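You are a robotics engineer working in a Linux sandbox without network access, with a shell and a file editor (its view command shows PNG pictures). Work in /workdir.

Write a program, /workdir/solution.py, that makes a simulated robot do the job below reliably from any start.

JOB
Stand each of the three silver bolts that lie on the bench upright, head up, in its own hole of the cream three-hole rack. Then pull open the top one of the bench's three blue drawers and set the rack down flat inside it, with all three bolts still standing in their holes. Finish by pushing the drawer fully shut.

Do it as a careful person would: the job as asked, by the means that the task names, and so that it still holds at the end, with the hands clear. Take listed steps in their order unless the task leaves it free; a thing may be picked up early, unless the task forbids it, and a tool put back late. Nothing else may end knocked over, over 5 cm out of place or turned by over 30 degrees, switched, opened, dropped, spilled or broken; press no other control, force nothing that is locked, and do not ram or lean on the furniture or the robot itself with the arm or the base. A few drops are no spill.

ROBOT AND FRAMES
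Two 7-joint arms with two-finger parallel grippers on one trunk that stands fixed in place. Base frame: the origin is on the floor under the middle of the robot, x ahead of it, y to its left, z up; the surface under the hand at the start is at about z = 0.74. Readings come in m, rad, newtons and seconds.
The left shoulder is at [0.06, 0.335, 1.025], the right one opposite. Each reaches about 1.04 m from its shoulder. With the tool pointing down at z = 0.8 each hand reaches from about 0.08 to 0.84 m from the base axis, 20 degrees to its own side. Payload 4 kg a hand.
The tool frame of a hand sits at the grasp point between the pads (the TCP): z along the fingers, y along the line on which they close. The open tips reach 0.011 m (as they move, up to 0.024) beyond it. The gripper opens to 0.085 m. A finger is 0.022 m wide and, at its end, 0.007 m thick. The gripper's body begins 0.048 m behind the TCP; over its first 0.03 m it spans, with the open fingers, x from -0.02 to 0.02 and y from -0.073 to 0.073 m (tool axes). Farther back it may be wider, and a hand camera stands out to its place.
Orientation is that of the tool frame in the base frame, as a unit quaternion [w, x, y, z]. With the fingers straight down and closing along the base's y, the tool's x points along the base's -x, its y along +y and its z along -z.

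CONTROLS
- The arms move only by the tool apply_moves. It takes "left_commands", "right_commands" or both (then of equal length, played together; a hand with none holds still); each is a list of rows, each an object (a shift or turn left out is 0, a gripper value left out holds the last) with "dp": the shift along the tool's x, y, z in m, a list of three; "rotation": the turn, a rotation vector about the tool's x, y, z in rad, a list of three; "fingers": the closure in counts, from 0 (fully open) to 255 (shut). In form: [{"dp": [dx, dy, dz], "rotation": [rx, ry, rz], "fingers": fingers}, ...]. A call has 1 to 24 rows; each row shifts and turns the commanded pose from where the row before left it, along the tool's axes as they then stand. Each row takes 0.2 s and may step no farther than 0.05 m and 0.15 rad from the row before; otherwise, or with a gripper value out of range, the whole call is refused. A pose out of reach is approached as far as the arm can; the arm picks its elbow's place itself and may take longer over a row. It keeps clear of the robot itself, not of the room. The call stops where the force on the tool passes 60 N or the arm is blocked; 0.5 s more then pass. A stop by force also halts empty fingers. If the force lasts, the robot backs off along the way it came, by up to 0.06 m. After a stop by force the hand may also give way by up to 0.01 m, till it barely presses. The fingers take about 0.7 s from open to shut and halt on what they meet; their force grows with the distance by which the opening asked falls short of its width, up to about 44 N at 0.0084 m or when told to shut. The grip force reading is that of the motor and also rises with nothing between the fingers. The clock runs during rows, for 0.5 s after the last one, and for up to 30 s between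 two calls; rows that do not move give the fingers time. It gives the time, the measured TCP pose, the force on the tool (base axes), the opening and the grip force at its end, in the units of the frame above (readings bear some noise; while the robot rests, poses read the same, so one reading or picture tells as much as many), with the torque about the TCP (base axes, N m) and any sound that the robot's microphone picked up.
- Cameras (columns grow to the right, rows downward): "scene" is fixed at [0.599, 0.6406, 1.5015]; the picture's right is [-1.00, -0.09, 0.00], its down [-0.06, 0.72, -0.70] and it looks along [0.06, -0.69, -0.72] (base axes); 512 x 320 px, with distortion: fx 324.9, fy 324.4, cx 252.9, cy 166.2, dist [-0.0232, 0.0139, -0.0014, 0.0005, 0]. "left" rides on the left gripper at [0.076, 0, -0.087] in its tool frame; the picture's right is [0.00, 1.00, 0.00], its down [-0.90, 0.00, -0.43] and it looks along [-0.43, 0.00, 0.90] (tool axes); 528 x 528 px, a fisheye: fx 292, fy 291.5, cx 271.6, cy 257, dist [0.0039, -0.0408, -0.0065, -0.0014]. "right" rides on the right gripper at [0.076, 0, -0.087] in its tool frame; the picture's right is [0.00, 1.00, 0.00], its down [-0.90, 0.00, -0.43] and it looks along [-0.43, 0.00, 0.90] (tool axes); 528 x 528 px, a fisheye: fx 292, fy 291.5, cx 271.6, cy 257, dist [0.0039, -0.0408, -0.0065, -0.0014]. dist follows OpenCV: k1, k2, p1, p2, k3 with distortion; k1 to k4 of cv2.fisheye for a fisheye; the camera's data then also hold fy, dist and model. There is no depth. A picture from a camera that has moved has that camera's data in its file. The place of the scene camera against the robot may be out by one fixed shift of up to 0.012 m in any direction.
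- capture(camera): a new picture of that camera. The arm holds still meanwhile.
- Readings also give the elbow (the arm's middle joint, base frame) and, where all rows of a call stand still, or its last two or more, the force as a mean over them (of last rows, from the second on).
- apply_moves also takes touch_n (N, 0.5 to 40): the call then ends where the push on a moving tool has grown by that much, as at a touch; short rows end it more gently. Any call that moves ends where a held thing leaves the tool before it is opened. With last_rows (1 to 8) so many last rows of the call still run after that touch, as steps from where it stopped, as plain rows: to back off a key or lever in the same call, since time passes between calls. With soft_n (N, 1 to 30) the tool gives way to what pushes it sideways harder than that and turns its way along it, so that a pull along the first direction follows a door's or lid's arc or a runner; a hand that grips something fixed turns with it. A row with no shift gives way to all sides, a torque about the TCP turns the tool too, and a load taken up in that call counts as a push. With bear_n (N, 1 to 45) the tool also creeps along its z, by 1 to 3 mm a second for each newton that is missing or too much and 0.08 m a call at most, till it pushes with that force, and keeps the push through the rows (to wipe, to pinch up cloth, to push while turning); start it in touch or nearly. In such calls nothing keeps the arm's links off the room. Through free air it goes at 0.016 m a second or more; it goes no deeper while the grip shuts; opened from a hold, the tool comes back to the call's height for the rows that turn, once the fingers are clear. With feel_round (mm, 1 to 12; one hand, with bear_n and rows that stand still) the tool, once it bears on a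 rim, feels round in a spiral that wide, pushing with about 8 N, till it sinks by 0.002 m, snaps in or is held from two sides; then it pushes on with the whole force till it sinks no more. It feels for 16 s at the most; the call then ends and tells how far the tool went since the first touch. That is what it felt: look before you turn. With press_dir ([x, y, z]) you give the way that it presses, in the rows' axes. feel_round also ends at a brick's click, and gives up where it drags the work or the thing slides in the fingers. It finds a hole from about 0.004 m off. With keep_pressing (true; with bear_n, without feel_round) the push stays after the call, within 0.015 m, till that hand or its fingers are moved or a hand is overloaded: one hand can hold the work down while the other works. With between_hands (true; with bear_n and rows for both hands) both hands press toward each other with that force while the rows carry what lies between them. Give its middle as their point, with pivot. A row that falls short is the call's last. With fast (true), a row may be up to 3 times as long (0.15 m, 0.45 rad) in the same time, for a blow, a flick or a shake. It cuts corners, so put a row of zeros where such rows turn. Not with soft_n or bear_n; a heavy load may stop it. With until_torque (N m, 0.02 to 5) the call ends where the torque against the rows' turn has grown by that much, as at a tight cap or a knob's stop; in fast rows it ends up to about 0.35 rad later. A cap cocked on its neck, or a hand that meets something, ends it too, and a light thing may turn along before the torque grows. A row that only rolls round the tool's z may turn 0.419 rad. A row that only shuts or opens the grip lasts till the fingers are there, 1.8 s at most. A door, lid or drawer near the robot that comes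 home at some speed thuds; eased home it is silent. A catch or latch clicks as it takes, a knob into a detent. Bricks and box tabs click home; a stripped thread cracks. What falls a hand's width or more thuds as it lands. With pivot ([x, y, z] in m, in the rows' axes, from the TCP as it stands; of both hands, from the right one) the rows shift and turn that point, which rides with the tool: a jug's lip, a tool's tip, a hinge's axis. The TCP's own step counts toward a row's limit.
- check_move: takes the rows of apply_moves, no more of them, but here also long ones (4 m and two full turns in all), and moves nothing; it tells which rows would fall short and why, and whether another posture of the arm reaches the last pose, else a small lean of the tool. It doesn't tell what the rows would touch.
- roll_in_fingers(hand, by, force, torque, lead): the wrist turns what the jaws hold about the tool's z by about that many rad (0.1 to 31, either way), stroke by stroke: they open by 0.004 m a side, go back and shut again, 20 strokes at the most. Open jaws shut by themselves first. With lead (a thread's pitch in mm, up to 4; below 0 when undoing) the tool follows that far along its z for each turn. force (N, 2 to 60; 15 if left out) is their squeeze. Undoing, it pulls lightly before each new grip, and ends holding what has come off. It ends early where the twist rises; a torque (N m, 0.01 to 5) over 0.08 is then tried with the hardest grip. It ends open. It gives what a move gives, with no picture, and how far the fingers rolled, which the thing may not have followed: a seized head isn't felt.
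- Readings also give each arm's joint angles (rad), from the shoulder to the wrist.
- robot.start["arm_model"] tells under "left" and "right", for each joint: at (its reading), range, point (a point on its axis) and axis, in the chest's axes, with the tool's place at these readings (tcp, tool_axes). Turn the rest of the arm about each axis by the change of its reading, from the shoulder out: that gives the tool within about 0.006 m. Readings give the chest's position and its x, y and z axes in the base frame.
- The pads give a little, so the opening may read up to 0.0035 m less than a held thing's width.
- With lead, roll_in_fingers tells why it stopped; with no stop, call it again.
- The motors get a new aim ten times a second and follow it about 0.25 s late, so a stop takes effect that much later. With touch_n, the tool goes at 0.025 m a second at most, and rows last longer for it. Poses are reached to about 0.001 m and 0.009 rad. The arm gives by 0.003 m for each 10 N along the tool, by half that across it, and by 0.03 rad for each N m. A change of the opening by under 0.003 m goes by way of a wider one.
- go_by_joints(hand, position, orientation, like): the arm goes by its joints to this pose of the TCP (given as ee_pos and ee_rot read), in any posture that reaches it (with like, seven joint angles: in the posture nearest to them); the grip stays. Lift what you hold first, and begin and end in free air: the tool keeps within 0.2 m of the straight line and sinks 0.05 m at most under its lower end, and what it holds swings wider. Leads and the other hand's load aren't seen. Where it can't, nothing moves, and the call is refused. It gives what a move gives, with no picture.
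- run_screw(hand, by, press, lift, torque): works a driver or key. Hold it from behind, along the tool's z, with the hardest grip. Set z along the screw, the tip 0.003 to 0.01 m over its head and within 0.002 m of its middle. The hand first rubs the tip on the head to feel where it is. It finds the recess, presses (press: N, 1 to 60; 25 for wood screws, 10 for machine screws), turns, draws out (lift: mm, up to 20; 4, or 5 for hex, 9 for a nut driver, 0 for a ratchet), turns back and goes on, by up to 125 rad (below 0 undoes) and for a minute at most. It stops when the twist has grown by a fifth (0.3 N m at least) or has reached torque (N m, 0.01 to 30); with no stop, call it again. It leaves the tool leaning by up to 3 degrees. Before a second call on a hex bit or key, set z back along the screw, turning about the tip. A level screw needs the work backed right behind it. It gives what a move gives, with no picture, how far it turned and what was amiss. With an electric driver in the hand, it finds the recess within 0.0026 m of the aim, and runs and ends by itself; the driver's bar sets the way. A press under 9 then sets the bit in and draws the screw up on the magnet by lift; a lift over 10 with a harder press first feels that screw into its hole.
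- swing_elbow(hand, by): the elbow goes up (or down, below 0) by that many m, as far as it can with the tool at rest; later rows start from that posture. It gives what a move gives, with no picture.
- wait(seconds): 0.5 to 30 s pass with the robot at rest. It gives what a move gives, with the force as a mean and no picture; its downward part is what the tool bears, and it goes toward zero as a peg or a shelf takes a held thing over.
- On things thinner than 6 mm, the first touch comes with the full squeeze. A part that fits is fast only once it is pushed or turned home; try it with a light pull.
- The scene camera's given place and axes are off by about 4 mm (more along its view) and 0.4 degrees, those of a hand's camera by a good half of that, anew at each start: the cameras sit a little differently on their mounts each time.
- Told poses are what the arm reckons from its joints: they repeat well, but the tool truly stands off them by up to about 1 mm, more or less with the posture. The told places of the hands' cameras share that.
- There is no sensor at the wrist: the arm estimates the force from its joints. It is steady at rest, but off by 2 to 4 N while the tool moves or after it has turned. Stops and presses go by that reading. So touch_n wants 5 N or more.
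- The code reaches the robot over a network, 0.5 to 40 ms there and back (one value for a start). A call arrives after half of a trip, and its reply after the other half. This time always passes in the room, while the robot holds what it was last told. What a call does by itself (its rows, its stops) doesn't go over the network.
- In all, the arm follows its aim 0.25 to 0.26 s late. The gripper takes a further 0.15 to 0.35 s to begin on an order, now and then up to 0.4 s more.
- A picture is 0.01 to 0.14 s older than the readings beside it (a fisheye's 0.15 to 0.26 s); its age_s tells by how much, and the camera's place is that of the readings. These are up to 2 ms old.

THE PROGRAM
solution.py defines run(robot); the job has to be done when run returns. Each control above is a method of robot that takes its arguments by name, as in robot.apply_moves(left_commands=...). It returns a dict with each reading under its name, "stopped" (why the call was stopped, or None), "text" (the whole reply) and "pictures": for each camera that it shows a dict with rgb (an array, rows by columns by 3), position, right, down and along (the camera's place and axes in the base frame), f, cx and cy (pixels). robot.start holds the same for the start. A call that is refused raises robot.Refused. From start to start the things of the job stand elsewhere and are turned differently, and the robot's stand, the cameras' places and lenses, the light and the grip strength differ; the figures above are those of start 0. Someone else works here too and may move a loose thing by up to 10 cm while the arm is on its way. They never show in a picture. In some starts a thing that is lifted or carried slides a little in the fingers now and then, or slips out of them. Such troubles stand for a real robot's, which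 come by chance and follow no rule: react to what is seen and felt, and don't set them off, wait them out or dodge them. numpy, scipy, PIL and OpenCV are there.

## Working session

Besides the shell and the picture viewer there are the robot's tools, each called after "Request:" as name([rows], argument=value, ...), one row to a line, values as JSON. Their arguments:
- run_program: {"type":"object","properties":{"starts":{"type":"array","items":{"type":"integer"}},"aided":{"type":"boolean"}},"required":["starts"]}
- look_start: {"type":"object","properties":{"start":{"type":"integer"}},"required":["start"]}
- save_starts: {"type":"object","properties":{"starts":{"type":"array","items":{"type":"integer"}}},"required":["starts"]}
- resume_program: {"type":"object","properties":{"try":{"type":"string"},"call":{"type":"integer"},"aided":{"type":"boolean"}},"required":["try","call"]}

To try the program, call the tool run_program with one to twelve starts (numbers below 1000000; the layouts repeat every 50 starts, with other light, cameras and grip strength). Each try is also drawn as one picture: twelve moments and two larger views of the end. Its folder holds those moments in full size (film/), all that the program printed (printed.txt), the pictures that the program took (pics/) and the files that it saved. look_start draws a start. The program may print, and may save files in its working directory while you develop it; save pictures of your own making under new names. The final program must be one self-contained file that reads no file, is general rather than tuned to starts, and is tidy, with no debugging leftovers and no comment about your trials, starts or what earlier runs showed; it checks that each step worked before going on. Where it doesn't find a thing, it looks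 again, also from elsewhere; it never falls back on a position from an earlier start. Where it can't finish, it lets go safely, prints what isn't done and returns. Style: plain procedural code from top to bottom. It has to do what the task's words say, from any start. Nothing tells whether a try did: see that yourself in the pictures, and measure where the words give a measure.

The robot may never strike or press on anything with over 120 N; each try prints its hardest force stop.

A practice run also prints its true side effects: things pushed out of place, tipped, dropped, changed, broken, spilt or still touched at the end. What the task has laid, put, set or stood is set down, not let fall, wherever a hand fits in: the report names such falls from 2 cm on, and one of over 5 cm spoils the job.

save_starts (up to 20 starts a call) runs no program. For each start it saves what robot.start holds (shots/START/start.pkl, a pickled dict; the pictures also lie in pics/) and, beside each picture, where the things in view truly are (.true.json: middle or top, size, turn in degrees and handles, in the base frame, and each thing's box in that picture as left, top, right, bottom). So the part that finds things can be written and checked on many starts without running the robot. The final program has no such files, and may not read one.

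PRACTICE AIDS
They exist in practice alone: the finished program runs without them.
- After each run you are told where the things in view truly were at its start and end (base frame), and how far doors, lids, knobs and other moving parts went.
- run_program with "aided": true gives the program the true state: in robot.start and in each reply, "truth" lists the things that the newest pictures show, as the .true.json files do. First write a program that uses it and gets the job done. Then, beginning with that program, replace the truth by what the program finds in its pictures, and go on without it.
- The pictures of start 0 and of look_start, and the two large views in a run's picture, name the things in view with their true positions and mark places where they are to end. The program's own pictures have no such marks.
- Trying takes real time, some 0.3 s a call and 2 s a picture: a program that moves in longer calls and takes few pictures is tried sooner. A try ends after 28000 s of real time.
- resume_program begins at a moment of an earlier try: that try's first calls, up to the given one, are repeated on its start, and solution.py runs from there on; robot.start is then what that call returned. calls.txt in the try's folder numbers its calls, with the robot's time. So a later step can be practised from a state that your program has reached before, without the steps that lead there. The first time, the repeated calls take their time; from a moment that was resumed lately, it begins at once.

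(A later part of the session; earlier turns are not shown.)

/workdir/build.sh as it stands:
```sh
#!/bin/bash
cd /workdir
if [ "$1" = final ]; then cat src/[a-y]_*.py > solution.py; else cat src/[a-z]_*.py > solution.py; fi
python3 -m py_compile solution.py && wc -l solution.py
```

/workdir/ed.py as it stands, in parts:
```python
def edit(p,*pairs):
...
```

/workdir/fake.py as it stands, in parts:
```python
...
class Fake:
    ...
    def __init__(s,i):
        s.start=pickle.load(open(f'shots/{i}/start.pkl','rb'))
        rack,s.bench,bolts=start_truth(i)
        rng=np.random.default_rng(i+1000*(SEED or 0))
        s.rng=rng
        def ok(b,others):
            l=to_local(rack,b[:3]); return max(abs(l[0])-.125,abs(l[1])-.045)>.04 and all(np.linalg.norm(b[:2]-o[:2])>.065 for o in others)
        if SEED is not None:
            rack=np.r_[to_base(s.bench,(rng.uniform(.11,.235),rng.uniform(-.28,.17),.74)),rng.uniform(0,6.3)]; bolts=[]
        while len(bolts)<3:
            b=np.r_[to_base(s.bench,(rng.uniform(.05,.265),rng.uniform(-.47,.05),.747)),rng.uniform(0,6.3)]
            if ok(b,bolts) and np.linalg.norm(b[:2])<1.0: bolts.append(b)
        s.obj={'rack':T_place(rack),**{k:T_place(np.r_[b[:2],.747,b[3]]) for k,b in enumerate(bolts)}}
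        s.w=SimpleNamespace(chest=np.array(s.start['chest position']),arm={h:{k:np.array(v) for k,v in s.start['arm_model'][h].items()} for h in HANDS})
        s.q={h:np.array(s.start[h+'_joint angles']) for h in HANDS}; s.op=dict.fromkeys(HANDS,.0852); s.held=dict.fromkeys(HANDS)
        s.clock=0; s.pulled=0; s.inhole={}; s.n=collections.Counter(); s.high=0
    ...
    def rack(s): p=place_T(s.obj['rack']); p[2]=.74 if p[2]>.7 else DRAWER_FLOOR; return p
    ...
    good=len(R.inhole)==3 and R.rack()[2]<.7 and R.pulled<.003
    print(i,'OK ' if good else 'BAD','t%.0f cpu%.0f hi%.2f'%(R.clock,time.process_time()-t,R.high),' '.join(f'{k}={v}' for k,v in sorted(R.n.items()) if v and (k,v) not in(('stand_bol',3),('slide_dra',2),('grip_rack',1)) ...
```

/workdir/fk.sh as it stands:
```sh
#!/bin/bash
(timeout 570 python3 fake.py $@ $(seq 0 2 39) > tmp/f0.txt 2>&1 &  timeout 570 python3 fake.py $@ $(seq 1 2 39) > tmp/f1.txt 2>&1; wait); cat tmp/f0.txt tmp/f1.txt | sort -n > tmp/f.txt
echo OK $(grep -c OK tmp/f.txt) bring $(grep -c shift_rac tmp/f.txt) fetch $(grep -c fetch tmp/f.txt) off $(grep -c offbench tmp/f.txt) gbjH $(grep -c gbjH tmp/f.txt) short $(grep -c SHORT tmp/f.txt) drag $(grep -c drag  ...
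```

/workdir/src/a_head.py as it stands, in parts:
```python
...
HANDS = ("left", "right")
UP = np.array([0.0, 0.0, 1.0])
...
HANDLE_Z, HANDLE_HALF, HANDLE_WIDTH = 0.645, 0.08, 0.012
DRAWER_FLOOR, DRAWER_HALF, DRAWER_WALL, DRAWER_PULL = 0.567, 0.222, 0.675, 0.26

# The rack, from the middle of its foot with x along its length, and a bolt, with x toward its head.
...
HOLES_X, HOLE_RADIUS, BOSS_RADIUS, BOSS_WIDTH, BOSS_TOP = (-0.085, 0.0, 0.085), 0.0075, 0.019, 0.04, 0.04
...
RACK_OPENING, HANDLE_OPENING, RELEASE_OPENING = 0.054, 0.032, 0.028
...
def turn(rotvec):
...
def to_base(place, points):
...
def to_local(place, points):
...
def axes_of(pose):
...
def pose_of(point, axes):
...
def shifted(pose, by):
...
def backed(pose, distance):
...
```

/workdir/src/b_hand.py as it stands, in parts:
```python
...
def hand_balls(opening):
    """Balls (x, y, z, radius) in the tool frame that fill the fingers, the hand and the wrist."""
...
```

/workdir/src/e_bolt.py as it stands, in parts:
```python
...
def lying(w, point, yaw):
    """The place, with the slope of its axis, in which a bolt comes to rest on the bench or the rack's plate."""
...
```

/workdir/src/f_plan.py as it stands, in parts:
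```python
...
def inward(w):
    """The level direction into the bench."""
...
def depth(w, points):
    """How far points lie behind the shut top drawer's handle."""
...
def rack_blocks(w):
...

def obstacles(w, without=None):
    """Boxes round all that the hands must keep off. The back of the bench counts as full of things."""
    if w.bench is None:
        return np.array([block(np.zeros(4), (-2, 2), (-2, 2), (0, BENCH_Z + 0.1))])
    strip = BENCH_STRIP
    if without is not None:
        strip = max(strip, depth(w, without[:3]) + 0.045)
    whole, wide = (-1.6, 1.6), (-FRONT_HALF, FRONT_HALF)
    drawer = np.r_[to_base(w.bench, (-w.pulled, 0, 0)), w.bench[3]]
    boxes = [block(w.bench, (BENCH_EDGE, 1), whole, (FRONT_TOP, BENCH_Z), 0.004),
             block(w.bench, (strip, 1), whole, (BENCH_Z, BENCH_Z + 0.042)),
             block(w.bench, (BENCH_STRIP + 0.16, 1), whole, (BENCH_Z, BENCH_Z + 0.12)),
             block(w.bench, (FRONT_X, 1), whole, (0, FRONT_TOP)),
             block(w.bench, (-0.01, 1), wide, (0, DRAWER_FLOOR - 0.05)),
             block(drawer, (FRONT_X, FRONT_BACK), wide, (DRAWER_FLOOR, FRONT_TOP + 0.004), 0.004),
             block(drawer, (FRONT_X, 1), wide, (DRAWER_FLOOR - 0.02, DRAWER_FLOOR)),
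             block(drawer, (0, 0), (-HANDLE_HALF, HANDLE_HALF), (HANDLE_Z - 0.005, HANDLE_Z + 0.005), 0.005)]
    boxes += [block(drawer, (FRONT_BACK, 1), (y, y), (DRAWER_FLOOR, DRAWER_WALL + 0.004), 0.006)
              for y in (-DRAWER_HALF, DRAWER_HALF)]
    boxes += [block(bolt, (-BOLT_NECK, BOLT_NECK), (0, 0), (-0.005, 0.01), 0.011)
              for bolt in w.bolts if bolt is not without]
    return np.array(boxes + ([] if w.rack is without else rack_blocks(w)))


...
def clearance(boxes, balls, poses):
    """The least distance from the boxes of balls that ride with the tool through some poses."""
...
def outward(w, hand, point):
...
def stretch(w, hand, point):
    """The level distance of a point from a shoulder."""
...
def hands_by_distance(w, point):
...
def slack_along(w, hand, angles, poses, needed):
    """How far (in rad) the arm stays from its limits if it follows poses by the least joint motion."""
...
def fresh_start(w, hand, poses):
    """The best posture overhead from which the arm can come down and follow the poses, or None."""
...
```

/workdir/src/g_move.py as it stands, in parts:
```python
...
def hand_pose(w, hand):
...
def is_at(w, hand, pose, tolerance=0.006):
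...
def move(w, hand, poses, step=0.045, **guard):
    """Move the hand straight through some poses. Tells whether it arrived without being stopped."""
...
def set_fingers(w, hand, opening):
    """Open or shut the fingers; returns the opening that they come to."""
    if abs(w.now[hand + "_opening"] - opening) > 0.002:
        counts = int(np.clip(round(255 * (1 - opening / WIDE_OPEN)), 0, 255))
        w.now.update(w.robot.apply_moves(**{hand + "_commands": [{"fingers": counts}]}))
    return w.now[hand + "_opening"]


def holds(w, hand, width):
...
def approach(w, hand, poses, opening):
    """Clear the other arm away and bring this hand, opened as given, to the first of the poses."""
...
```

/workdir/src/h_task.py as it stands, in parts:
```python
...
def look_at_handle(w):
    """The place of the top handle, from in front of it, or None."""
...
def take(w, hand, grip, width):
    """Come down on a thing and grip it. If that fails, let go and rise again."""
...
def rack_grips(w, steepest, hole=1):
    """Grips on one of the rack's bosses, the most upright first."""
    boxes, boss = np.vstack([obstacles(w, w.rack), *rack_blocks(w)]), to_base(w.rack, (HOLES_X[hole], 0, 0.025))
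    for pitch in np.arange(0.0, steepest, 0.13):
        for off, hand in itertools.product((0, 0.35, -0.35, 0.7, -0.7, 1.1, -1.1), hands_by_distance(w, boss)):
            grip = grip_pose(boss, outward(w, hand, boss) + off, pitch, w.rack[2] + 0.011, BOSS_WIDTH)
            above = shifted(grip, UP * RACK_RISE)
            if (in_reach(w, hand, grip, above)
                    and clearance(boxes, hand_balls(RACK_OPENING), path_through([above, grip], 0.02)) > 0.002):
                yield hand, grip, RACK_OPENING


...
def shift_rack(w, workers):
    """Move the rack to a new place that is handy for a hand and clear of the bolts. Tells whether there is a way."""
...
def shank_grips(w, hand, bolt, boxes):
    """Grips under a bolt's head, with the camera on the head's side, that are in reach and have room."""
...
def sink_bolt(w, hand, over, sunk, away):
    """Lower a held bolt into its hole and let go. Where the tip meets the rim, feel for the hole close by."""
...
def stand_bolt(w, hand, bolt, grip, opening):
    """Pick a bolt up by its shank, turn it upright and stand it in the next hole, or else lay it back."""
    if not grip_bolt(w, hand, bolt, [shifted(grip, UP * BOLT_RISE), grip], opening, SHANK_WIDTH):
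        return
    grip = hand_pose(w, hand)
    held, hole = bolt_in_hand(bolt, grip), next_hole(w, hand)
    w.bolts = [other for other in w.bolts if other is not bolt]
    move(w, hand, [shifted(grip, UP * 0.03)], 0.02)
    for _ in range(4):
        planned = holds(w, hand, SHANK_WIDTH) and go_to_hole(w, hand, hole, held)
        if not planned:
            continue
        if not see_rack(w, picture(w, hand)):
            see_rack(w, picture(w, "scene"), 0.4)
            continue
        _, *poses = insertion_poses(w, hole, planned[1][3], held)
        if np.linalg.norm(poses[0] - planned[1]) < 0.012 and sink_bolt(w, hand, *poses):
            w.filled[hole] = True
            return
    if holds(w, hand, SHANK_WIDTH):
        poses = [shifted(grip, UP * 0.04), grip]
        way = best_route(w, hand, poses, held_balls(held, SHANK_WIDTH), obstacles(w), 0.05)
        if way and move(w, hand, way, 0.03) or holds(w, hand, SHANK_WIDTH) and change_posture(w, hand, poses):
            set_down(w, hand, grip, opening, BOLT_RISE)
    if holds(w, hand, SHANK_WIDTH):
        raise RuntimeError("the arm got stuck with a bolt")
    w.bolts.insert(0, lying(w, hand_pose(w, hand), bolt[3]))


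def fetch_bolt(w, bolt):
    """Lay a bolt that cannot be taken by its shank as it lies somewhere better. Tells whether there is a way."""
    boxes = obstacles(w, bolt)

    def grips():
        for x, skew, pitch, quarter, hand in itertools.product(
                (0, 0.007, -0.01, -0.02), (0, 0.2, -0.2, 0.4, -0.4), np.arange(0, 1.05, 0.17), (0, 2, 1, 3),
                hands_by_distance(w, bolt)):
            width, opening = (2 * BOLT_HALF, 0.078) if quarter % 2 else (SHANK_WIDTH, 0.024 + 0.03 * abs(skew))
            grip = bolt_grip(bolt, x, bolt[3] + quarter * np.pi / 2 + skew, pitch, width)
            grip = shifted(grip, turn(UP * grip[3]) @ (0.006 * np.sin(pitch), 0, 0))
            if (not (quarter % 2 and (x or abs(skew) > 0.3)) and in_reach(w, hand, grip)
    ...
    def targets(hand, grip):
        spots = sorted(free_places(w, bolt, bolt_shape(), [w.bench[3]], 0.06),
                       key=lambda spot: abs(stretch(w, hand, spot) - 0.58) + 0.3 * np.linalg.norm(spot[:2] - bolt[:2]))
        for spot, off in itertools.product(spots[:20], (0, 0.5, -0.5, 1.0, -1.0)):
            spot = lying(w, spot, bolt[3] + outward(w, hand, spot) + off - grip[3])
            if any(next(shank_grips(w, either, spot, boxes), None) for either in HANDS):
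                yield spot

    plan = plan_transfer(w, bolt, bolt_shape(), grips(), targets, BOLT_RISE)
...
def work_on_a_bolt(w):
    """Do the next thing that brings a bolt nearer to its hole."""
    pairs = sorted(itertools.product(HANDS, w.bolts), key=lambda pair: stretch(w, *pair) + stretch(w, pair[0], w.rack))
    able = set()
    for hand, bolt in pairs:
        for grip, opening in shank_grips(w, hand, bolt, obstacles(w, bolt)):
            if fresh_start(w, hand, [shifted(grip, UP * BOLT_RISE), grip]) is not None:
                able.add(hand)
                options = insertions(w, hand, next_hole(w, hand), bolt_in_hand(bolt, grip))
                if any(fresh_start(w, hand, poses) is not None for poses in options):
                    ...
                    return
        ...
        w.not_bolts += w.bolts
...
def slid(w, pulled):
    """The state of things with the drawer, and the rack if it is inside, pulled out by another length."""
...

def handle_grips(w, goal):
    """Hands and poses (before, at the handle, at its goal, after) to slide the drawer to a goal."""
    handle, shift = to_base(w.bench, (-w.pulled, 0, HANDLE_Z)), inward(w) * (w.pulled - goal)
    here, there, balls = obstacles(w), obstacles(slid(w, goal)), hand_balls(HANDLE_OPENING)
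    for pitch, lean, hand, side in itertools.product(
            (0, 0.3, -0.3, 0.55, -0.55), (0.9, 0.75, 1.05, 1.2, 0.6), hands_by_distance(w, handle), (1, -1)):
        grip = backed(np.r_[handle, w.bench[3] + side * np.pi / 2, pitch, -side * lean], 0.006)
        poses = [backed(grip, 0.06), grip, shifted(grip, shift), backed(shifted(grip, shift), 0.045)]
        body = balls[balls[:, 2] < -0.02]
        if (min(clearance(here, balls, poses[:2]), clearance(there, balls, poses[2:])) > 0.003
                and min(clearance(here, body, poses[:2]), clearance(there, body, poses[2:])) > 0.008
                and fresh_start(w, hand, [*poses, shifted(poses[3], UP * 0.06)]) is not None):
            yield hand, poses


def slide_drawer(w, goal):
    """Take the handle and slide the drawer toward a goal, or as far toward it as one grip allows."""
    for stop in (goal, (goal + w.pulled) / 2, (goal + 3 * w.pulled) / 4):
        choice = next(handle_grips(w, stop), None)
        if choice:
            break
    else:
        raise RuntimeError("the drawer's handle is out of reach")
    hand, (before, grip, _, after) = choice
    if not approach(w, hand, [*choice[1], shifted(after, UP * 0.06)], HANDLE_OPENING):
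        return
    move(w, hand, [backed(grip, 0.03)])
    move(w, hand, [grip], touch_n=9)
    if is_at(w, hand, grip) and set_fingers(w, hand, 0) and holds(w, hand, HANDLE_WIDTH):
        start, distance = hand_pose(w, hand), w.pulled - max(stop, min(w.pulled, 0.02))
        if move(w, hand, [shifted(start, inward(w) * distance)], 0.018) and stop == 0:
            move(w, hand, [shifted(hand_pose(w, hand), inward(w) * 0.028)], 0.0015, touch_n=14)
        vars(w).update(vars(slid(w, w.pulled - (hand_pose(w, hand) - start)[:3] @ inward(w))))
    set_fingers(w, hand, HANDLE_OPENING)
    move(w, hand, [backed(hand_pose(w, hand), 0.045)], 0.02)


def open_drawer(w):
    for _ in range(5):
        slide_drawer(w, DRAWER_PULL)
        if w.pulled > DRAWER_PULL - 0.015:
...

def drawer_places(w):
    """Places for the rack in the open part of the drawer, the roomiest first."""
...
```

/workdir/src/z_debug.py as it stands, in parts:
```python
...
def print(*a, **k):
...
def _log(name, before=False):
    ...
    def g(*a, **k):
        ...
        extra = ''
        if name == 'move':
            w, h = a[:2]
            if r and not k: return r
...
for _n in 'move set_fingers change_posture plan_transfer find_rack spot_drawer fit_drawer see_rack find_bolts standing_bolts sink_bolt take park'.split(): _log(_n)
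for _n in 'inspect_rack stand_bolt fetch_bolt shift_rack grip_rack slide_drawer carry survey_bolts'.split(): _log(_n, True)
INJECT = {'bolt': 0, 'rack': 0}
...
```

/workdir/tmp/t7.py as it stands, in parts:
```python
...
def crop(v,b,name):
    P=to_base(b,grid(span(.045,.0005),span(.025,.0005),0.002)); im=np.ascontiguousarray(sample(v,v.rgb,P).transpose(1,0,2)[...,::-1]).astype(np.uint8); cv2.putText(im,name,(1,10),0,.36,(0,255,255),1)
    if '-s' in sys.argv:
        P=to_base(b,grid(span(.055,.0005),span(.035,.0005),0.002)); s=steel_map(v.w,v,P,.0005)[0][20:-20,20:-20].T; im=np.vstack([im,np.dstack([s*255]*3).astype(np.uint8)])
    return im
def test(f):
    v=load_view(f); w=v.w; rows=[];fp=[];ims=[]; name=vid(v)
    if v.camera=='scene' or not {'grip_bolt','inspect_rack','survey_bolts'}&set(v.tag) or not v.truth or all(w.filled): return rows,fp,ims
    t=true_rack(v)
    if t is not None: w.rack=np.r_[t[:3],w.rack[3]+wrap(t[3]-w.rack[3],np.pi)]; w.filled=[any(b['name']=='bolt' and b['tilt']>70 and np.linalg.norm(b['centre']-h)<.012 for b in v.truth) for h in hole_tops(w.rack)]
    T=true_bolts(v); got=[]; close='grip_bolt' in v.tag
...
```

```bash
cd /workdir && cat > tmp/e.py <<'E'
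from ed import edit
edit('src/h_task.py',
('def handle_grips(w, goal):','def drawer_places(w):'),
'''def handle_grips(w, goal):
    """Hands and poses (before, at the handle, at its goal, after, above) to slide the drawer to a goal."""
    handle, shift = to_base(w.bench, (-w.pulled, 0, HANDLE_Z)), inward(w) * (w.pulled - goal)
    here, there, balls = obstacles(w), obstacles(slid(w, goal)), hand_balls(HANDLE_OPENING)
    body = balls[balls[:, 2] < -0.02]
    for swing, lean, hand, side in itertools.product(
            (0, 0.3, -0.3, 0.55, -0.55), (0.9, 0.75, 1.05, 1.2, 0.6), hands_by_distance(w, handle), (1, -1)):
        square = np.r_[handle, w.bench[3] + side * np.pi / 2, 0, -side * lean]
        grip = backed(pose_of(handle, axes_of(square) @ turn([0, swing, 0])), 0.006)
        after = backed(shifted(grip, shift), 0.045)
        poses = [backed(grip, 0.06), grip, shifted(grip, shift), after, shifted(after, UP * 0.06)]
        if (min(clearance(here, balls, poses[:2]), clearance(there, balls, poses[2:])) > 0.003
                and min(clearance(here, body, poses[:2]), clearance(there, body, poses[2:])) > 0.008
                and fresh_start(w, hand, poses) is not None):
            yield hand, poses


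def slide_drawer(w, goal, attempt):
    """Slide the drawer as far toward a goal as one grip allows, another for each attempt. Tells whether it held."""
    for stop in (goal, (goal + w.pulled) / 2, (goal + 3 * w.pulled) / 4):
        choices = list(itertools.islice(handle_grips(w, stop), attempt + 1))
        if choices:
            break
    else:
        raise RuntimeError("the drawer's handle is out of reach")
    hand, poses = choices[-1]
    if not approach(w, hand, poses, HANDLE_OPENING):
        return False
    move(w, hand, [backed(poses[1], 0.03)])
    move(w, hand, [poses[1]], touch_n=9)
    if is_at(w, hand, poses[1]):
        set_fingers(w, hand, 0)
    if holds(w, hand, HANDLE_WIDTH):
        start, distance = hand_pose(w, hand), w.pulled - max(stop, min(w.pulled, 0.012))
        if move(w, hand, [shifted(start, inward(w) * distance)], 0.018) and stop == 0:
            move(w, hand, [shifted(hand_pose(w, hand), inward(w) * 0.0235)], 0.001, touch_n=14)
        vars(w).update(vars(slid(w, w.pulled - (hand_pose(w, hand) - start)[:3] @ inward(w))))
    held = holds(w, hand, HANDLE_WIDTH)
    set_fingers(w, hand, HANDLE_OPENING)
    move(w, hand, [backed(hand_pose(w, hand), 0.045)], 0.02)
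    return held


def check_drawer(w):
    """Look at the handle to learn how far the drawer stands out."""
    handle = look_at_handle(w)
    if handle is not None and abs(depth(w, handle[:3]) + max(w.pulled, 0)) > 0.005:
        vars(w).update(vars(slid(w, -depth(w, handle[:3]))))


def open_drawer(w):
    for attempt in range(6):
        if not slide_drawer(w, DRAWER_PULL, attempt):
            check_drawer(w)
        if w.pulled > DRAWER_PULL - 0.015:
            return
    raise RuntimeError("the drawer would not open")


def shut_drawer(w):
    for attempt in range(6):
        if not slide_drawer(w, 0, attempt) or w.pulled < 0.01:
            check_drawer(w)
        if w.pulled < 0.002:
            return
    raise RuntimeError("the drawer would not shut")


''',
'''        if np.linalg.norm(poses[0] - planned[1]) < 0.012 and sink_bolt(w, hand, *poses):
''',
'''        slack = slack_along(w, hand, w.now[hand + "_joint angles"], [hand_pose(w, hand), *poses], 0)
        if slack > 0 and np.linalg.norm(poses[0] - planned[1]) < 0.012 and sink_bolt(w, hand, *poses):
''')
edit('src/g_move.py','''    """Open or shut the fingers; returns the opening that they come to."""
''','','''[{"fingers": counts}]}))
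    return w.now[hand + "_opening"]
''','''[{"fingers": counts}]}))
''')
E
cat ed.py; PYTHONPATH=. python3 tmp/e.py; grep -n "def drawer_places" src/h_task.py; grep -n "set_fingers" src/*.py | grep -v "^\S* *set_fingers"
```

```text
def edit(p,*pairs):
    p='/workdir/'+p; s=open(p).read()
    for a,b in zip(pairs[::2],pairs[1::2]):
        if isinstance(a,tuple):
            i=s.index(a[0]); j=s.index(a[1],i+1) if a[1] else len(s); s=s[:i]+b+s[j:]
        else:
            assert s.count(a)>=1,(p,a); s=s.replace(a,b)
    open(p,'w').write(s)
608:def drawer_places(w):
src/z_debug.py:79:for _n in 'move set_fingers change_posture plan_transfer find_rack spot_drawer fit_drawer see_rack find_bolts standing_bolts sink_bolt take park'.split(): _log(_n)
```

```bash
cd /workdir && cat > tmp/e.py <<'E'
from ed import edit
edit('src/z_debug.py',"        if name == 'move':\n","        if name == 'set_fingers': extra = str(a[0].now[a[1] + '_opening'])\n        if name == 'move':\n",
"'inspect_rack stand_bolt","'check_drawer inspect_rack stand_bolt")
E
PYTHONPATH=. python3 tmp/e.py; cat > tmp/t21.py <<'E'
import sys; sys.argv=['x']
src=open('fake.py').read().split("if __name__")[0]; exec(src)
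seen={}
for i in range(40):
    R=Fake(i); s=R.start
    key=tuple(R.bench.round(2))
    if key in seen: seen[key].append(i); continue
    seen[key]=[i]
    w=SimpleNamespace(robot=R,now=dict(s),chest=R.w.chest,arm=R.w.arm,parked=set(),bench=R.bench,pulled=0,rack=R.rack(),filled=[True]*3,bolts=[])
    G=list(itertools.islice(handle_grips(w,DRAWER_PULL),60))
    print(i,R.bench.round(2),len(G),[(h[0],(p[1][3:]-(R.bench[3],0,0)).round(2).tolist()) for h,p in G[:2]])
print(list(seen.values()))
E
python3 tmp/t21.py
```

```text
0 [ 0.7   0.    0.   -0.79] 22 [('l', [1.57, 0.0, -0.75]), ('l', [-1.57, 0.0, 0.75])]
1 [ 0.55  0.55  0.   -0.  ] 12 [('l', [-1.81, 0.18, 0.92]), ('l', [-1.83, 0.15, 1.07])]
2 [ 0.74 -0.03  0.   -0.79] 28 [('l', [1.57, 0.0, -0.9]), ('l', [-1.57, 0.0, 0.9])]
3 [ 0.5  0.6  0.  -0. ] 18 [('l', [1.57, 0.0, -0.9]), ('l', [-1.57, 0.0, 0.9])]
4 [ 0.65  0.1   0.   -0.  ] 2 [('r', [1.57, 0.0, -0.75]), ('r', [-1.57, 0.0, 0.75])]
5 [ 0.78  0.    0.   -0.79] 28 [('l', [1.57, 0.0, -0.9]), ('l', [-1.57, 0.0, 0.9])]
6 [ 0.74  0.04  0.   -0.79] 22 [('l', [1.57, 0.0, -0.9]), ('l', [-1.57, 0.0, 0.9])]
8 [ 0.78  0.07  0.   -0.79] 25 [('l', [1.57, 0.0, -0.9]), ('l', [-1.57, 0.0, 0.9])]
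11 [ 0.55 -0.5   0.   -1.57] 26 [('r', [1.57, 0.0, -0.9]), ('r', [-1.57, 0.0, 0.9])]
13 [ 0.81  0.04  0.   -0.79] 30 [('l', [1.57, 0.0, -0.9]), ('l', [-1.57, 0.0, 0.9])]
18 [ 0.5   0.55  0.   -0.  ] 12 [('l', [-1.81, 0.18, 0.92]), ('l', [-1.83, 0.15, 1.07])]
27 [ 0.67 -0.03  0.   -0.79] 16 [('r', [1.57, 0.0, -0.75]), ('r', [-1.57, 0.0, 0.75])]
28 [0.6  0.1  0.   0.79] 10 [('l', [1.57, 0.0, -0.9]), ('l', [-1.57, 0.0, 0.9])]
30 [ 0.5  -0.5   0.   -1.57] 36 [('r', [1.57, 0.0, -0.9]), ('r', [-1.57, 0.0, 0.9])]
[[0, 32, 39], [1], [2, 10, 12, 36], [3], [4], [5, 21, 25, 29, 34, 38], [6, 7, 9, 14, 15, 16, 17, 19, 20, 23, 26, 31], [8, 22, 33, 35], [11, 24], [13, 37], [18], [27], [28], [30]]
```

```bash
cd /workdir && cat > tmp/e.py <<'E'
from ed import edit
edit('fake.py',"        s.obj={'rack'","""        if '-s' in sys.argv:
            STANDS=[(.7,0,-1),(.67,-.03,-1),(.55,.55,0),(.5,.6,0),(.65,.1,0),(.6,.3,0),(.55,-.5,-2),(.5,-.5,-2),(.6,.1,1),(.6,.2,1),(.35,.5,2),(.6,-.2,0)]
            while True:
                x,y,a=STANDS[rng.integers(len(STANDS))]; nb=np.r_[x,y,0,a*np.pi/4]; nb[:3]=to_base(nb,np.r_[rng.integers(-1,2,2)*.05,0])
                mv=lambda p:np.r_[to_base(nb,to_local(s.bench,p[:3])),p[3]+nb[3]-s.bench[3]]
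                if all(min(np.linalg.norm(mv(p)[:2]-(.06,y)) for y in(.335,-.335))<.95 for p in [rack,*bolts]): break
            rack,bolts=mv(rack),[mv(b) for b in bolts]; s.bench=nb
        s.obj={'rack'""",
"print(i,'OK ' if good else 'BAD',","print(i,'OK ' if good else 'BAD',R.bench.round(2) if '-s' in sys.argv else '',")
E
PYTHONPATH=. python3 tmp/e.py; ./fk.sh; ./fk.sh -s; ./fk.sh -s -r3
```

```text
OK 40 bring 16 fetch 10 off 2 gbjH 0 short 0 drag 0
OK 35 bring 6 fetch 21 off 3 gbjH 0 short 0 drag 0
1 BAD [0.6  0.35 0.   0.  ] t225 cpu12 hi0.10 fetch_bol=1 gbj=4 slide_dra=3 ["the drawer's handle is out of reach. Not "]
6 BAD [0.6 0.3 0.  0. ] t216 cpu12 hi0.12 fetch_bol=2 shift_rac=1 slide_dra=3 ["the drawer's handle is out of reach. Not "]
8 BAD [ 0.55 -0.25  0.    0.  ] t231 cpu15 hi0.09 fetch_bol=2 gbj=6 offbench=7 ["the drawer's handle is out of reach. Not "]
29 BAD [ 0.55 -0.2   0.    0.  ] t169 cpu12 hi0.09 fetch_bol=1 gbj=2 ["the drawer's handle is out of reach. Not "]
39 BAD [ 0.6  -0.25  0.    0.  ] t234 cpu17 hi0.09 fetch_bol=2 gbj=3 slide_dra=3 ["the drawer's handle is out of reach. Not "]
Still running in the background as job /tmp/bash_jobs.1000/2e371c193b46 (pid 5755).
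```

```bash
cd /workdir && sleep 100; cat /tmp/bash_jobs.1000/2e371c193b46/stdout | tail -n +8; nproc; cat > tmp/t22.py <<'E'
import sys; sys.argv=['x']
src=open('fake.py').read().split("if __name__")[0]; exec(src)
R=Fake(1); s=R.start
def hg(w,goal):
    handle, shift = to_base(w.bench, (-w.pulled, 0, HANDLE_Z)), inward(w) * (w.pulled - goal)
    here, there, balls = obstacles(w), obstacles(slid(w, goal)), hand_balls(HANDLE_OPENING)
    body = balls[balls[:, 2] < -0.02]
    for swing, lean, hand, side in itertools.product(
            (0, 0.3, -0.3, 0.55, -0.55,.8,-.8), (0.9, 0.75, 1.05, 1.2, 0.6,1.4,.45), hands_by_distance(w, handle), (1, -1)):
        square = np.r_[handle, w.bench[3] + side * np.pi / 2, 0, -side * lean]
        grip = backed(pose_of(handle, axes_of(square) @ turn([0, swing, 0])), 0.006)
        after = backed(shifted(grip, shift), 0.045)
        poses = [backed(grip, 0.06), grip, shifted(grip, shift), after, shifted(after, UP * 0.06)]
        if (min(clearance(here, balls, poses[:2]), clearance(there, balls, poses[2:])) > 0.003
                and min(clearance(here, body, poses[:2]), clearance(there, body, poses[2:])) > 0.008
                and fresh_start(w, hand, poses) is not None):
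            yield hand[0],side,swing,lean
for b in [(.6,.35,0,0),(.6,.3,0,0),(.55,-.25,0,0),(.55,-.2,0,0),(.6,-.25,0,0),(.65,.1,0,0),(.6,.1,0,0),(.65,.2,0,0),(.5,.5,0,0),(.55,.45,0,0)]:
    w=SimpleNamespace(robot=R,now=dict(s),chest=R.w.chest,arm=R.w.arm,parked=set(),bench=np.array(b,float),pulled=0,filled=[True]*3,bolts=[])
    w.rack=np.r_[to_base(w.bench,(.2,0,.74)),0]
    G=list(hg(w,.26)); print(b,len(G),G[:5])
E
python3 tmp/t22.py
```

```text
2
(0.6, 0.35, 0, 0) 0 []
(0.6, 0.3, 0, 0) 0 []
(0.55, -0.25, 0, 0) 0 []
(0.55, -0.2, 0, 0) 0 []
(0.6, -0.25, 0, 0) 0 []
(0.65, 0.1, 0, 0) 2 [('r', 1, 0, 0.75), ('r', -1, 0, 0.75)]
(0.6, 0.1, 0, 0) 0 []
(0.65, 0.2, 0, 0) 2 [('r', 1, 0, 0.75), ('r', -1, 0, 0.75)]
(0.5, 0.5, 0, 0) 0 []
(0.55, 0.45, 0, 0) 8 [('l', -1, 0.8, 0.9), ('l', -1, 0.8, 1.05), ('l', -1, 0.8, 1.2), ('l', -1, 0.8, 1.4), ('l', 1, -0.8, 0.9)]
```

```bash
cd /workdir && cat /tmp/bash_jobs.1000/2e371c193b46/stdout | tail -n +8; cat > tmp/t23.py <<'E'
exec(open('tmp/t22.py').read().split("for b in [")[0])
for b in [(.6,.35,0,0),(.6,.3,0,0),(.55,-.25,0,0),(.55,-.2,0,0),(.6,-.25,0,0),(.6,.1,0,0),(.5,.5,0,0)]:
    w=SimpleNamespace(robot=R,now=dict(s),chest=R.w.chest,arm=R.w.arm,parked=set(),bench=np.array(b,float),pulled=0,filled=[True]*3,bolts=[])
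    w.rack=np.r_[to_base(w.bench,(.2,0,.74)),0]
    print(b)
    for g in (.26,.23,.2):
        w.pulled=0; G=list(hg(w,g)); w.pulled=g-.05; H=list(hg(w,g)); print('  ',g,len(G),G[:2],len(H),H[:3])
E
python3 tmp/t23.py
```

```text
(0.6, 0.35, 0, 0)
   0.26 0 [] 0 []
   0.23 2 [('l', -1, 0.8, 0.9), ('l', 1, -0.8, 0.9)] 4 [('r', 1, 0.55, 0.75), ('r', -1, -0.55, 0.75), ('l', -1, 0.8, 0.9)]
   0.2 8 [('l', -1, 0.8, 0.9), ('l', -1, 0.8, 1.05)] 10 [('r', 1, 0.55, 0.75), ('r', -1, -0.55, 0.75), ('l', -1, 0.8, 0.9)]
(0.6, 0.3, 0, 0)
   0.26 0 [] 0 []
   0.23 0 [] 2 [('r', 1, 0.55, 0.75), ('r', -1, -0.55, 0.75)]
   0.2 2 [('l', -1, 0.8, 0.9), ('l', 1, -0.8, 0.9)] 6 [('r', 1, 0.3, 0.75), ('r', -1, -0.3, 0.75), ('r', 1, 0.55, 0.75)]
(0.55, -0.25, 0, 0)
   0.26 0 [] 0 []
   0.23 0 [] 0 []
   0.2 0 [] 0 []
(0.55, -0.2, 0, 0)
   0.26 0 [] 0 []
   0.23 0 [] 0 []
   0.2 0 [] 2 [('l', 1, 0, 0.6), ('l', -1, 0, 0.6)]
(0.6, -0.25, 0, 0)
   0.26 0 [] 0 []
   0.23 0 [] 4 [('r', -1, 0.55, 0.75), ('l', -1, 0.55, 0.75), ('r', 1, -0.55, 0.75)]
   0.2 0 [] 8 [('l', 1, 0, 0.6), ('l', -1, 0, 0.6), ('l', -1, 0.3, 0.75)]
(0.6, 0.1, 0, 0)
   0.26 0 [] 0 []
   0.23 0 [] 4 [('r', 1, 0, 0.6), ('r', -1, 0, 0.6), ('l', 1, 0.55, 0.75)]
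   0.2 2 [('r', 1, 0, 0.75), ('r', -1, 0, 0.75)] 12 [('r', 1, 0, 0.75), ('r', -1, 0, 0.75), ('r', 1, 0, 0.6)]
(0.5, 0.5, 0, 0)
   0.26 0 [] 0 []
   0.23 12 [('l', -1, 0.55, 0.9), ('l', -1, 0.55, 1.05)] 14 [('l', -1, 0.55, 0.9), ('l', -1, 0.55, 0.75), ('l', -1, 0.55, 1.05)]
   0.2 16 [('l', -1, 0.55, 0.9), ('l', -1, 0.55, 1.05)] 18 [('l', -1, 0.55, 0.9), ('l', -1, 0.55, 0.75), ('l', -1, 0.55, 1.05)]
```

```bash
cd /workdir && cat /tmp/bash_jobs.1000/2e371c193b46/stdout | tail -n +8; cat > tmp/e.py <<'E'
from ed import edit
edit('src/h_task.py',
('def slide_drawer(w, goal, attempt):','def drawer_places(w):'),
'''def slide_drawer(w, stops, attempt):
    """Try to slide the drawer to the first stop in reach, by another grip each attempt. Tells if there is a way."""
    for stop in stops:
        choices = list(itertools.islice(handle_grips(w, stop), attempt + 1))
        if choices:
            break
    else:
        return False
    hand, poses = choices[-1]
    if not approach(w, hand, poses, HANDLE_OPENING):
        return True
    move(w, hand, [backed(poses[1], 0.03)])
    move(w, hand, [poses[1]], touch_n=9)
    if is_at(w, hand, poses[1]):
        set_fingers(w, hand, 0)
    if holds(w, hand, HANDLE_WIDTH):
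        start, distance = hand_pose(w, hand), w.pulled - max(stop, min(w.pulled, 0.012))
        if move(w, hand, [shifted(start, inward(w) * distance)], 0.018) and stop == 0:
            move(w, hand, [shifted(hand_pose(w, hand), inward(w) * 0.0235)], 0.001, touch_n=14)
        vars(w).update(vars(slid(w, w.pulled - (hand_pose(w, hand) - start)[:3] @ inward(w))))
    held = holds(w, hand, HANDLE_WIDTH)
    set_fingers(w, hand, HANDLE_OPENING)
    move(w, hand, [backed(hand_pose(w, hand), 0.045)], 0.02)
    if stop == 0 or not held:
        check_drawer(w)
    return True


def check_drawer(w):
    """Look at the handle to learn how far the drawer stands out."""
    handle = look_at_handle(w)
    if handle is not None and abs(depth(w, handle[:3]) + max(w.pulled, 0)) > 0.005:
        vars(w).update(vars(slid(w, -depth(w, handle[:3]))))


def open_drawer(w):
    for attempt in range(6):
        if not slide_drawer(w, np.arange(FULL_PULL, w.pulled + 0.015, -0.03), attempt):
            break
    if w.pulled < LEAST_PULL:
        raise RuntimeError("the drawer would not open")


def shut_drawer(w):
    for attempt in range(6):
        slide_drawer(w, np.arange(0, w.pulled, 0.05), attempt)
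        if w.pulled < 0.002:
            return
    raise RuntimeError("the drawer would not shut")


''',
'''            (0, 0.3, -0.3, 0.55, -0.55), (0.9, 0.75, 1.05, 1.2, 0.6), hands_by_distance(w, handle), (1, -1)):''',
'''            (0, 0.3, -0.3, 0.55, -0.55, 0.8, -0.8), (0.9, 0.75, 1.05, 1.2, 0.6), hands_by_distance(w, handle), (1, -1)):''')
edit('src/a_head.py','DRAWER_FLOOR, DRAWER_HALF, DRAWER_WALL, DRAWER_PULL = 0.567, 0.222, 0.675, 0.26\n','DRAWER_FLOOR, DRAWER_HALF, DRAWER_WALL, LEAST_PULL, FULL_PULL = 0.567, 0.222, 0.675, 0.19, 0.26\n')
E
PYTHONPATH=. python3 tmp/e.py; grep -n DRAWER_PULL src/* fake.py; ./fk.sh -s
```

```text
OK 29 bring 5 fetch 23 off 5 gbjH 0 short 0 drag 0
5 BAD [0.7 0.1 0.  0. ] t597 cpu430 hi0.10 fetch_bol=18 gbj=1 grip_rack=16 offbench=25 shift_rac=16 stand_bol=2 ['the bolts would not go into their holes. ']
8 BAD [0.6 0.3 0.  0. ] t264 cpu18 hi0.12 fetch_bol=2 gbj=1 shift_rac=1 slide_dra=3 ["the drawer's handle is out of reach. Not "]
11 BAD [0.55 0.35 0.   0.  ] t147 cpu12 hi0.09 gbj=3 ["the drawer's handle is out of reach. Not "]
13 BAD [0.5 0.5 0.  0. ] t182 cpu15 hi0.09 gbj=4 slide_dra=4 ["the drawer's handle is out of reach. Not "]
19 BAD [0.6  0.2  0.   0.79] t428 cpu18 hi0.10 fetch_bol=18 grip_rack=10 shift_rac=16 stand_bol=2 ['the bolts would not go into their holes. ']
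20 BAD [ 0.55 -0.25  0.    0.  ] t169 cpu16 hi0.09 fetch_bol=1 gbj=3 ["the drawer's handle is out of reach. Not "]
23 BAD [0.6 0.3 0.  0. ] t195 cpu12 hi0.09 fetch_bol=2 gbj=1 slide_dra=3 ["the drawer's handle is out of reach. Not "]
31 BAD [ 0.55 -0.15  0.    0.  ] t193 cpu24 hi0.09 fetch_bol=2 gbj=4 ["the drawer's handle is out of reach. Not "]
OK 37 bring 7 fetch 21 off 3 gbjH 0 short 0 drag 0
6 BAD [0.6 0.3 0.  0. ] t261 cpu82 hi0.12 fetch_bol=2 gbj=2 grip_rack=2 shift_rac=1 slide_dra=9 ['the drawer would not shut. Not done: shut']
8 BAD [ 0.55 -0.25  0.    0.  ] t210 cpu40 hi0.09 fetch_bol=2 gbj=3 offbench=7 slide_dra=3 ['the drawer would not open. Not done: open']
39 BAD [ 0.6  -0.25  0.    0.  ] t239 cpu91 hi0.09 fetch_bol=2 gbj=2 slide_dra=9 ['the drawer would not shut. Not done: shut']
```

```bash
cd /workdir && cat > tmp/e.py <<'E'
from ed import edit
edit('src/h_task.py','poses = [backed(grip, 0.06), grip, shifted','poses = [backed(grip, 0.045), grip, shifted','    move(w, hand, [backed(poses[1], 0.03)])\n','')
E
PYTHONPATH=. python3 tmp/e.py; (timeout 100 python3 -u fake.py -v -s -r3 5 | head -14 | cut -c1-200) & (timeout 100 python3 -u fake.py -v -s -r3 19 | head -14| cut -c1-200 > tmp/o.txt); wait; cat tmp/o.txt
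```

```text
Done: find the rack and the drawer
26 < change_posture  left ([0.767 0.127 0.934 -0.28 0.25 0]) True cpu 0.0
37 > fetch_bolt  [0.904 0.058 0.747 -0.226 0.07]
60 < fetch_bolt True cpu 4.7
73 > shift_rack  {'right'}
73 > grip_rack  left ([0.818 0.25 0.851 0.598 0.39 0] ..17.. [0.836 0.105 0.776 -0.602 0.39 0] [0.836 0.105 0.851 -0.602 0.39 0])
87 < grip_rack True cpu 0.1
92 < shift_rack True cpu 0.3
104 > stand_bolt  right [0.79 -0.042 0.747 -1.87 0.07] [0.786 -0.055 0.768 -1.87 -0.39 0] 0.032
   off [ 0.02 -0.15  0.78] [-1.34 -0.39  0.  ]
   off [-0.   -0.15  0.78] [-1.2  -0.39  0.  ]
   off [-0.02 -0.15  0.79] [-1.07 -0.39  0.  ]
   off [-0.04 -0.15  0.79] [-0.94 -0.39  0.  ]
   off [-0.05 -0.15  0.79] [-0.8  -0.39  0.  ]
Done: find the rack and the drawer
19 > fetch_bolt  [0.816 0.229 0.747 -0.967 0.07]
37 < fetch_bolt True cpu 0.5
40 > stand_bolt  left [0.527 0.506 0.747 0.36 0.07] [0.535 0.509 0.767 0.36 -0.19 0] 0.032
59 < stand_bolt None cpu 0.3
63 > fetch_bolt  [0.8 0.121 0.747 1.68 0.07]
78 < fetch_bolt True cpu 0.2
82 > stand_bolt  left [0.768 0.159 0.747 1.83 0.07] [0.766 0.168 0.767 1.83 -0.19 0] 0.032
105 < stand_bolt None cpu 0.3
110 > fetch_bolt  [0.973 0.199 0.747 -2.1 0.07]
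110 < fetch_bolt False cpu 0.2
110 > shift_rack  (left right)
110 > grip_rack  left ([0.663 0.372 0.848 0.069 0 0] ..17.. [0.769 0.265 0.773 0.469 0 0] [0.769 0.265 0.848 0.469 0 0])
117 < grip_rack True cpu 0.0Traceback (most recent call last):
  File "/workdir/fake.py", line 123, in <module>
    with contextlib.redirect_stdout(sys.stdout if V else o): run(R)
                                                             ~~~^^^
  File "/workdir/src/h_task.py", line 664, in run
    steps[0][1](w)
    ~~~~~~~~~~~^^^
  File "/workdir/src/h_task.py", line 528, in fill_rack
    work_on_a_bolt(w)
    ~~~~~~~~~~~~~~^^^
  File "/workdir/src/h_task.py", line 511, in work_on_a_bolt
    if not (able and shift_rack(w, able) or any(fetch_bolt(w, bolt) for bolt in nearest_first) or shift_rack(w, HANDS)):
                                                                                                  ~~~~~~~~~~^^^^^^^^^^
  File "/workdir/fake.py", line 114, in g
    if V and (n!='move' or (not r and not k)): print('%.0f <'%R.clock,n,*(map(_f,a) if n in('move','change_posture') else ()),_f(r),'cpu %.1f'%(time.process_time()-t))
                                               ~~~~~^^^^^^^^^^^^^^^^^^^^^^^^^^^^^^^^^^^^^^^^^^^^^^^^^^^^^^^^^^^^^^^^^^^^^^^^^^^^^^^^^^^^^^^^^^^^^^^^^^^^^^^^^^^^^^^^^^^
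BrokenPipeError: [Errno 32] Broken pipe
Traceback (most recent call last):
  File "/workdir/fake.py", line 126, in <module>
    print(i,'OK ' if good else 'BAD',R.bench.round(2) if '-s' in sys.argv else '','t%.0f cpu%.0f hi%.2f'%(R.clock,time.process_time()-t,R.high),' '.join(f'{k}={v}' for k,v in sorted(R.n.items()) if v and (k,v) not in(('stand_bol',3),('slide_dra',2),('grip_rack',1)) and k not in('calls','pic','change_po')),[l[9:50] for l in o.getvalue().split('\n') if 'Stopped' in l] or '',flush=True)
    ~~~~~^^^^^^^^^^^^^^^^^^^^^^^^^^^^^^^^^^^^^^^^^^^^^^^^^^^^^^^^^^^^^^^^^^^^^^^^^^^^^^^^^^^^^^^^^^^^^^^^^^^^^^^^^^^^^^^^^^^^^^^^^^^^^^^^^^^^^^^^^^^^^^^^^^^^^^^^^^^^^^^^^^^^^^^^^^^^^^^^^^^^^^^^^^^^^^^^^^^^^^^^^^^^^^^^^^^^^^^^^^^^^^^^^^^^^^^^^^^^^^^^^^^^^^^^^^^^^^^^^^^^^^^^^^^^^^^^^^^^^^^^^^^^^^^^^^^^^^^^^^^^^^^^^^^^^^^^^^^^^^^^^^^^^^^^^^^^^^^^^^^^^^^^^^^^^^^^^^^^^^^^^^^^^^^^^^^^^^^^^
BrokenPipeError: [Errno 32] Broken pipe
Traceback (most recent call last):
  File "/workdir/fake.py", line 123, in <module>
    with contextlib.redirect_stdout(sys.stdout if V else o): run(R)
                                                             ~~~^^^
  File "/workdir/src/h_task.py", line 664, in run
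    steps[0][1](w)
    ~~~~~~~~~~~^^^
  File "/workdir/src/h_task.py", line 528, in fill_rack
    work_on_a_bolt(w)
    ~~~~~~~~~~~~~~^^^
  File "/workdir/src/h_task.py", line 508, in work_on_a_bolt
    stand_bolt(w, hand, bolt, grip, opening)
    ~~~~~~~~~~^^^^^^^^^^^^^^^^^^^^^^^^^^^^^^
  File "/workdir/fake.py", line 111, in g
    t=time.process_time(); r=f(*a,**k)
                             ~^^^^^^^^
  File "/workdir/src/h_task.py", line 445, in stand_bolt
    planned = holds(w, hand, SHANK_WIDTH) and go_to_hole(w, hand, hole, held)
                                              ~~~~~~~~~~^^^^^^^^^^^^^^^^^^^^^
  File "/workdir/src/h_task.py", line 412, in go_to_hole
    return poses if move(w, hand, way, 0.03) else None
                    ~~~~^^^^^^^^^^^^^^^^^^^^
  File "/workdir/fake.py", line 111, in g
    t=time.process_time(); r=f(*a,**k)
                             ~^^^^^^^^
  File "/workdir/src/g_move.py", line 21, in move
    w.now.update(w.robot.apply_moves(**{hand + "_commands": rows[first:first + 24]}, **guard))
                 ~~~~~~~~~~~~~~~~~~~^^^^^^^^^^^^^^^^^^^^^^^^^^^^^^^^^^^^^^^^^^^^^^^^^^^^^^^^^
  File "/workdir/fake.py", line 69, in apply_moves
    if s.follow(h) and touch_n: return s.reply('touch')
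       ~~~~~~~~^^^
  File "/workdir/fake.py", line 60, in follow
    if k!='rack': s.high=max(s.high,l[2]-.74); s.n['offbench']+=int(l[0]<.03); V and l[0]<.03 and print('   off',l.round(2),pose_of(s.T(h)[:3,3],s.T(h)[:3,:3])[3:].round(2))
                                                                                                  ~~~~~^^^^^^^^^^^^^^^^^^^^^^^^^^^^^^^^^^^^^^^^^^^^^^^^^^^^^^^^^^^^^^^^^^^^^^
BrokenPipeError: [Errno 32] Broken pipe
Traceback (most recent call last):
  File "/workdir/fake.py", line 126, in <module>
    print(i,'OK ' if good else 'BAD',R.bench.round(2) if '-s' in sys.argv else '','t%.0f cpu%.0f hi%.2f'%(R.clock,time.process_time()-t,R.high),' '.join(f'{k}={v}' for k,v in sorted(R.n.items()) if v and (k,v) not in(('stand_bol',3),('slide_dra',2),('grip_rack',1)) and k not in('calls','pic','change_po')),[l[9:50] for l in o.getvalue().split('\n') if 'Stopped' in l] or '',flush=True)
    ~~~~~^^^^^^^^^^^^^^^^^^^^^^^^^^^^^^^^^^^^^^^^^^^^^^^^^^^^^^^^^^^^^^^^^^^^^^^^^^^^^^^^^^^^^^^^^^^^^^^^^^^^^^^^^^^^^^^^^^^^^^^^^^^^^^^^^^^^^^^^^^^^^^^^^^^^^^^^^^^^^^^^^^^^^^^^^^^^^^^^^^^^^^^^^^^^^^^^^^^^^^^^^^^^^^^^^^^^^^^^^^^^^^^^^^^^^^^^^^^^^^^^^^^^^^^^^^^^^^^^^^^^^^^^^^^^^^^^^^^^^^^^^^^^^^^^^^^^^^^^^^^^^^^^^^^^^^^^^^^^^^^^^^^^^^^^^^^^^^^^^^^^^^^^^^^^^^^^^^^^^^^^^^^^^^^^^^^^^^^^^
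BrokenPipeError: [Errno 32] Broken pipe
```

```bash
cd /workdir && cat > tmp/e.py <<'E'
from ed import edit
edit('src/f_plan.py','''def obstacles(w, without=None):
    """Boxes round all that the hands must keep off. The back of the bench counts as full of things."""''','''def obstacles(w, without=None, leeway=0.08):
    """Boxes round all that the hands must keep off, without the thing that they are to take.

    The back of the bench counts as full of things, but for some leeway behind that thing.
    """''','depth(w, without[:3]) + 0.045)','depth(w, without[:3]) + leeway)')
edit('src/h_task.py','''def fetch_bolt(w, bolt):
    """Lay a bolt that cannot be taken by its shank as it lies somewhere better. Tells whether there is a way."""
    boxes = obstacles(w, bolt)
''','''def fetch_bolt(w, bolt, leeway):
    """Lay a bolt that cannot be taken by its shank as it lies somewhere better. Tells whether there is a way."""
    boxes = obstacles(w, bolt, leeway)
''','shank_grips(w, hand, bolt, obstacles(w, bolt))','shank_grips(w, hand, bolt, obstacles(w, bolt, 0.045))',
'''    if not (able and shift_rack(w, able) or any(fetch_bolt(w, bolt) for bolt in nearest_first) or shift_rack(w, HANDS)):
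''','''    fetches = (fetch_bolt(w, bolt, leeway) for leeway in (0.045, 0.06, 0.08) for bolt in nearest_first)
    if not (able and shift_rack(w, able) or any(fetches) or shift_rack(w, HANDS)):
''',
'boxes, boss = np.vstack([obstacles(w, w.rack), *rack_blocks(w)]), to_base(w.rack, (HOLES_X[hole], 0, 0.025))',
'boxes = np.vstack([obstacles(w, w.rack, 0.045), *rack_blocks(w)])\n    boss = to_base(w.rack, (HOLES_X[hole], 0, 0.025))')
E
PYTHONPATH=. python3 tmp/e.py; (timeout 100 python3 -u fake.py -v -s -r3 5 2>&1 | grep -v "off\|grip_rack"| head -24 | cut -c1-150) & (timeout 100 python3 -u fake.py -s -r3 19 2>&1| cut -c1-200 > tmp/o.txt); wait; cat tmp/o.txt
```

```text
Done: find the rack and the drawer
26 < change_posture  left ([0.767 0.127 0.934 -0.28 0.25 0]) True cpu 0.0
37 > fetch_bolt  [0.904 0.058 0.747 -0.226 0.07] 0.045
60 < fetch_bolt True cpu 5.7
73 > shift_rack  {'right'}
92 < shift_rack True cpu 0.4
104 > stand_bolt  right [0.79 -0.042 0.747 -1.87 0.07] [0.786 -0.055 0.768 -1.87 -0.39 0] 0.032
130 < stand_bolt None cpu 0.7
134 > fetch_bolt  [0.928 -0.148 0.747 0.287 0.07] 0.045
134 < fetch_bolt False cpu 25.1
134 > fetch_bolt  [0.928 -0.35 0.747 0.72 0.07] 0.045
152 < fetch_bolt True cpu 1.2
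156 > stand_bolt  right [0.79 -0.35 0.747 2.04 0.07] [0.786 -0.342 0.767 2.04 -0.19 0] 0.032
179 < stand_bolt None cpu 0.3
183 > fetch_bolt  [0.928 -0.148 0.747 0.287 0.07] 0.045
183 < fetch_bolt False cpu 21.4
183 > fetch_bolt  [0.928 -0.148 0.747 0.287 0.07] 0.06
183 < fetch_bolt False cpu 24.0
183 > fetch_bolt  [0.928 -0.148 0.747 0.287 0.07] 0.08
19 OK  [0.6  0.2  0.   0.79] t244 cpu6 hi0.12 fetch_bol=4 gbj=2 slide_dra=3 
```

```bash
cd /workdir && cat > tmp/e.py <<'E'
from ed import edit
edit('src/h_task.py','''        for spot, off in itertools.product(spots[:20], (0, 0.5, -0.5, 1.0, -1.0)):
            spot = lying(w, spot, bolt[3] + outward(w, hand, spot) + off - grip[3])
            if any(next(shank_grips(w, either, spot, boxes), None) for either in HANDS):
                yield spot
''','''        spots = [lying(w, spot, bolt[3] + outward(w, hand, spot) + off - grip[3])
                 for spot, off in itertools.product(spots[:20], (0, 0.5, -0.5, 1.0, -1.0))]
        return ([spot for spot in spots if any(next(shank_grips(w, either, spot, boxes), None) for either in HANDS)]
                or [spot for spot in spots if stretch(w, hand, spot) < stretch(w, hand, bolt) - 0.05])
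''')
E
PYTHONPATH=. python3 tmp/e.py; timeout 560 ./fk.sh -s -r3
```

```text
OK 38 bring 4 fetch 23 off 5 gbjH 0 short 0 drag 0
11 BAD [0.55 0.35 0.   0.  ] t129 cpu22 hi0.09 gbj=3 ['the drawer would not open. Not done: open']
20 BAD [ 0.55 -0.25  0.    0.  ] t152 cpu42 hi0.09 fetch_bol=1 gbj=1 slide_dra=3 ['the drawer would not open. Not done: open']
```

```bash
cd /workdir && ./fk.sh; ./fk.sh -d -r5; ./build.sh
```

```text
OK 40 bring 16 fetch 10 off 2 gbjH 0 short 0 drag 0
OK 39 bring 12 fetch 37 off 2 gbjH 1 short 40 drag 0
13 BAD  t578 cpu32 hi0.09 SHORT=1 drop=1 fetch_bol=51 gbj=1 grip_rack=10 shift_rac=17 ['the bolts would not go into their holes. ']
1686 solution.py
```

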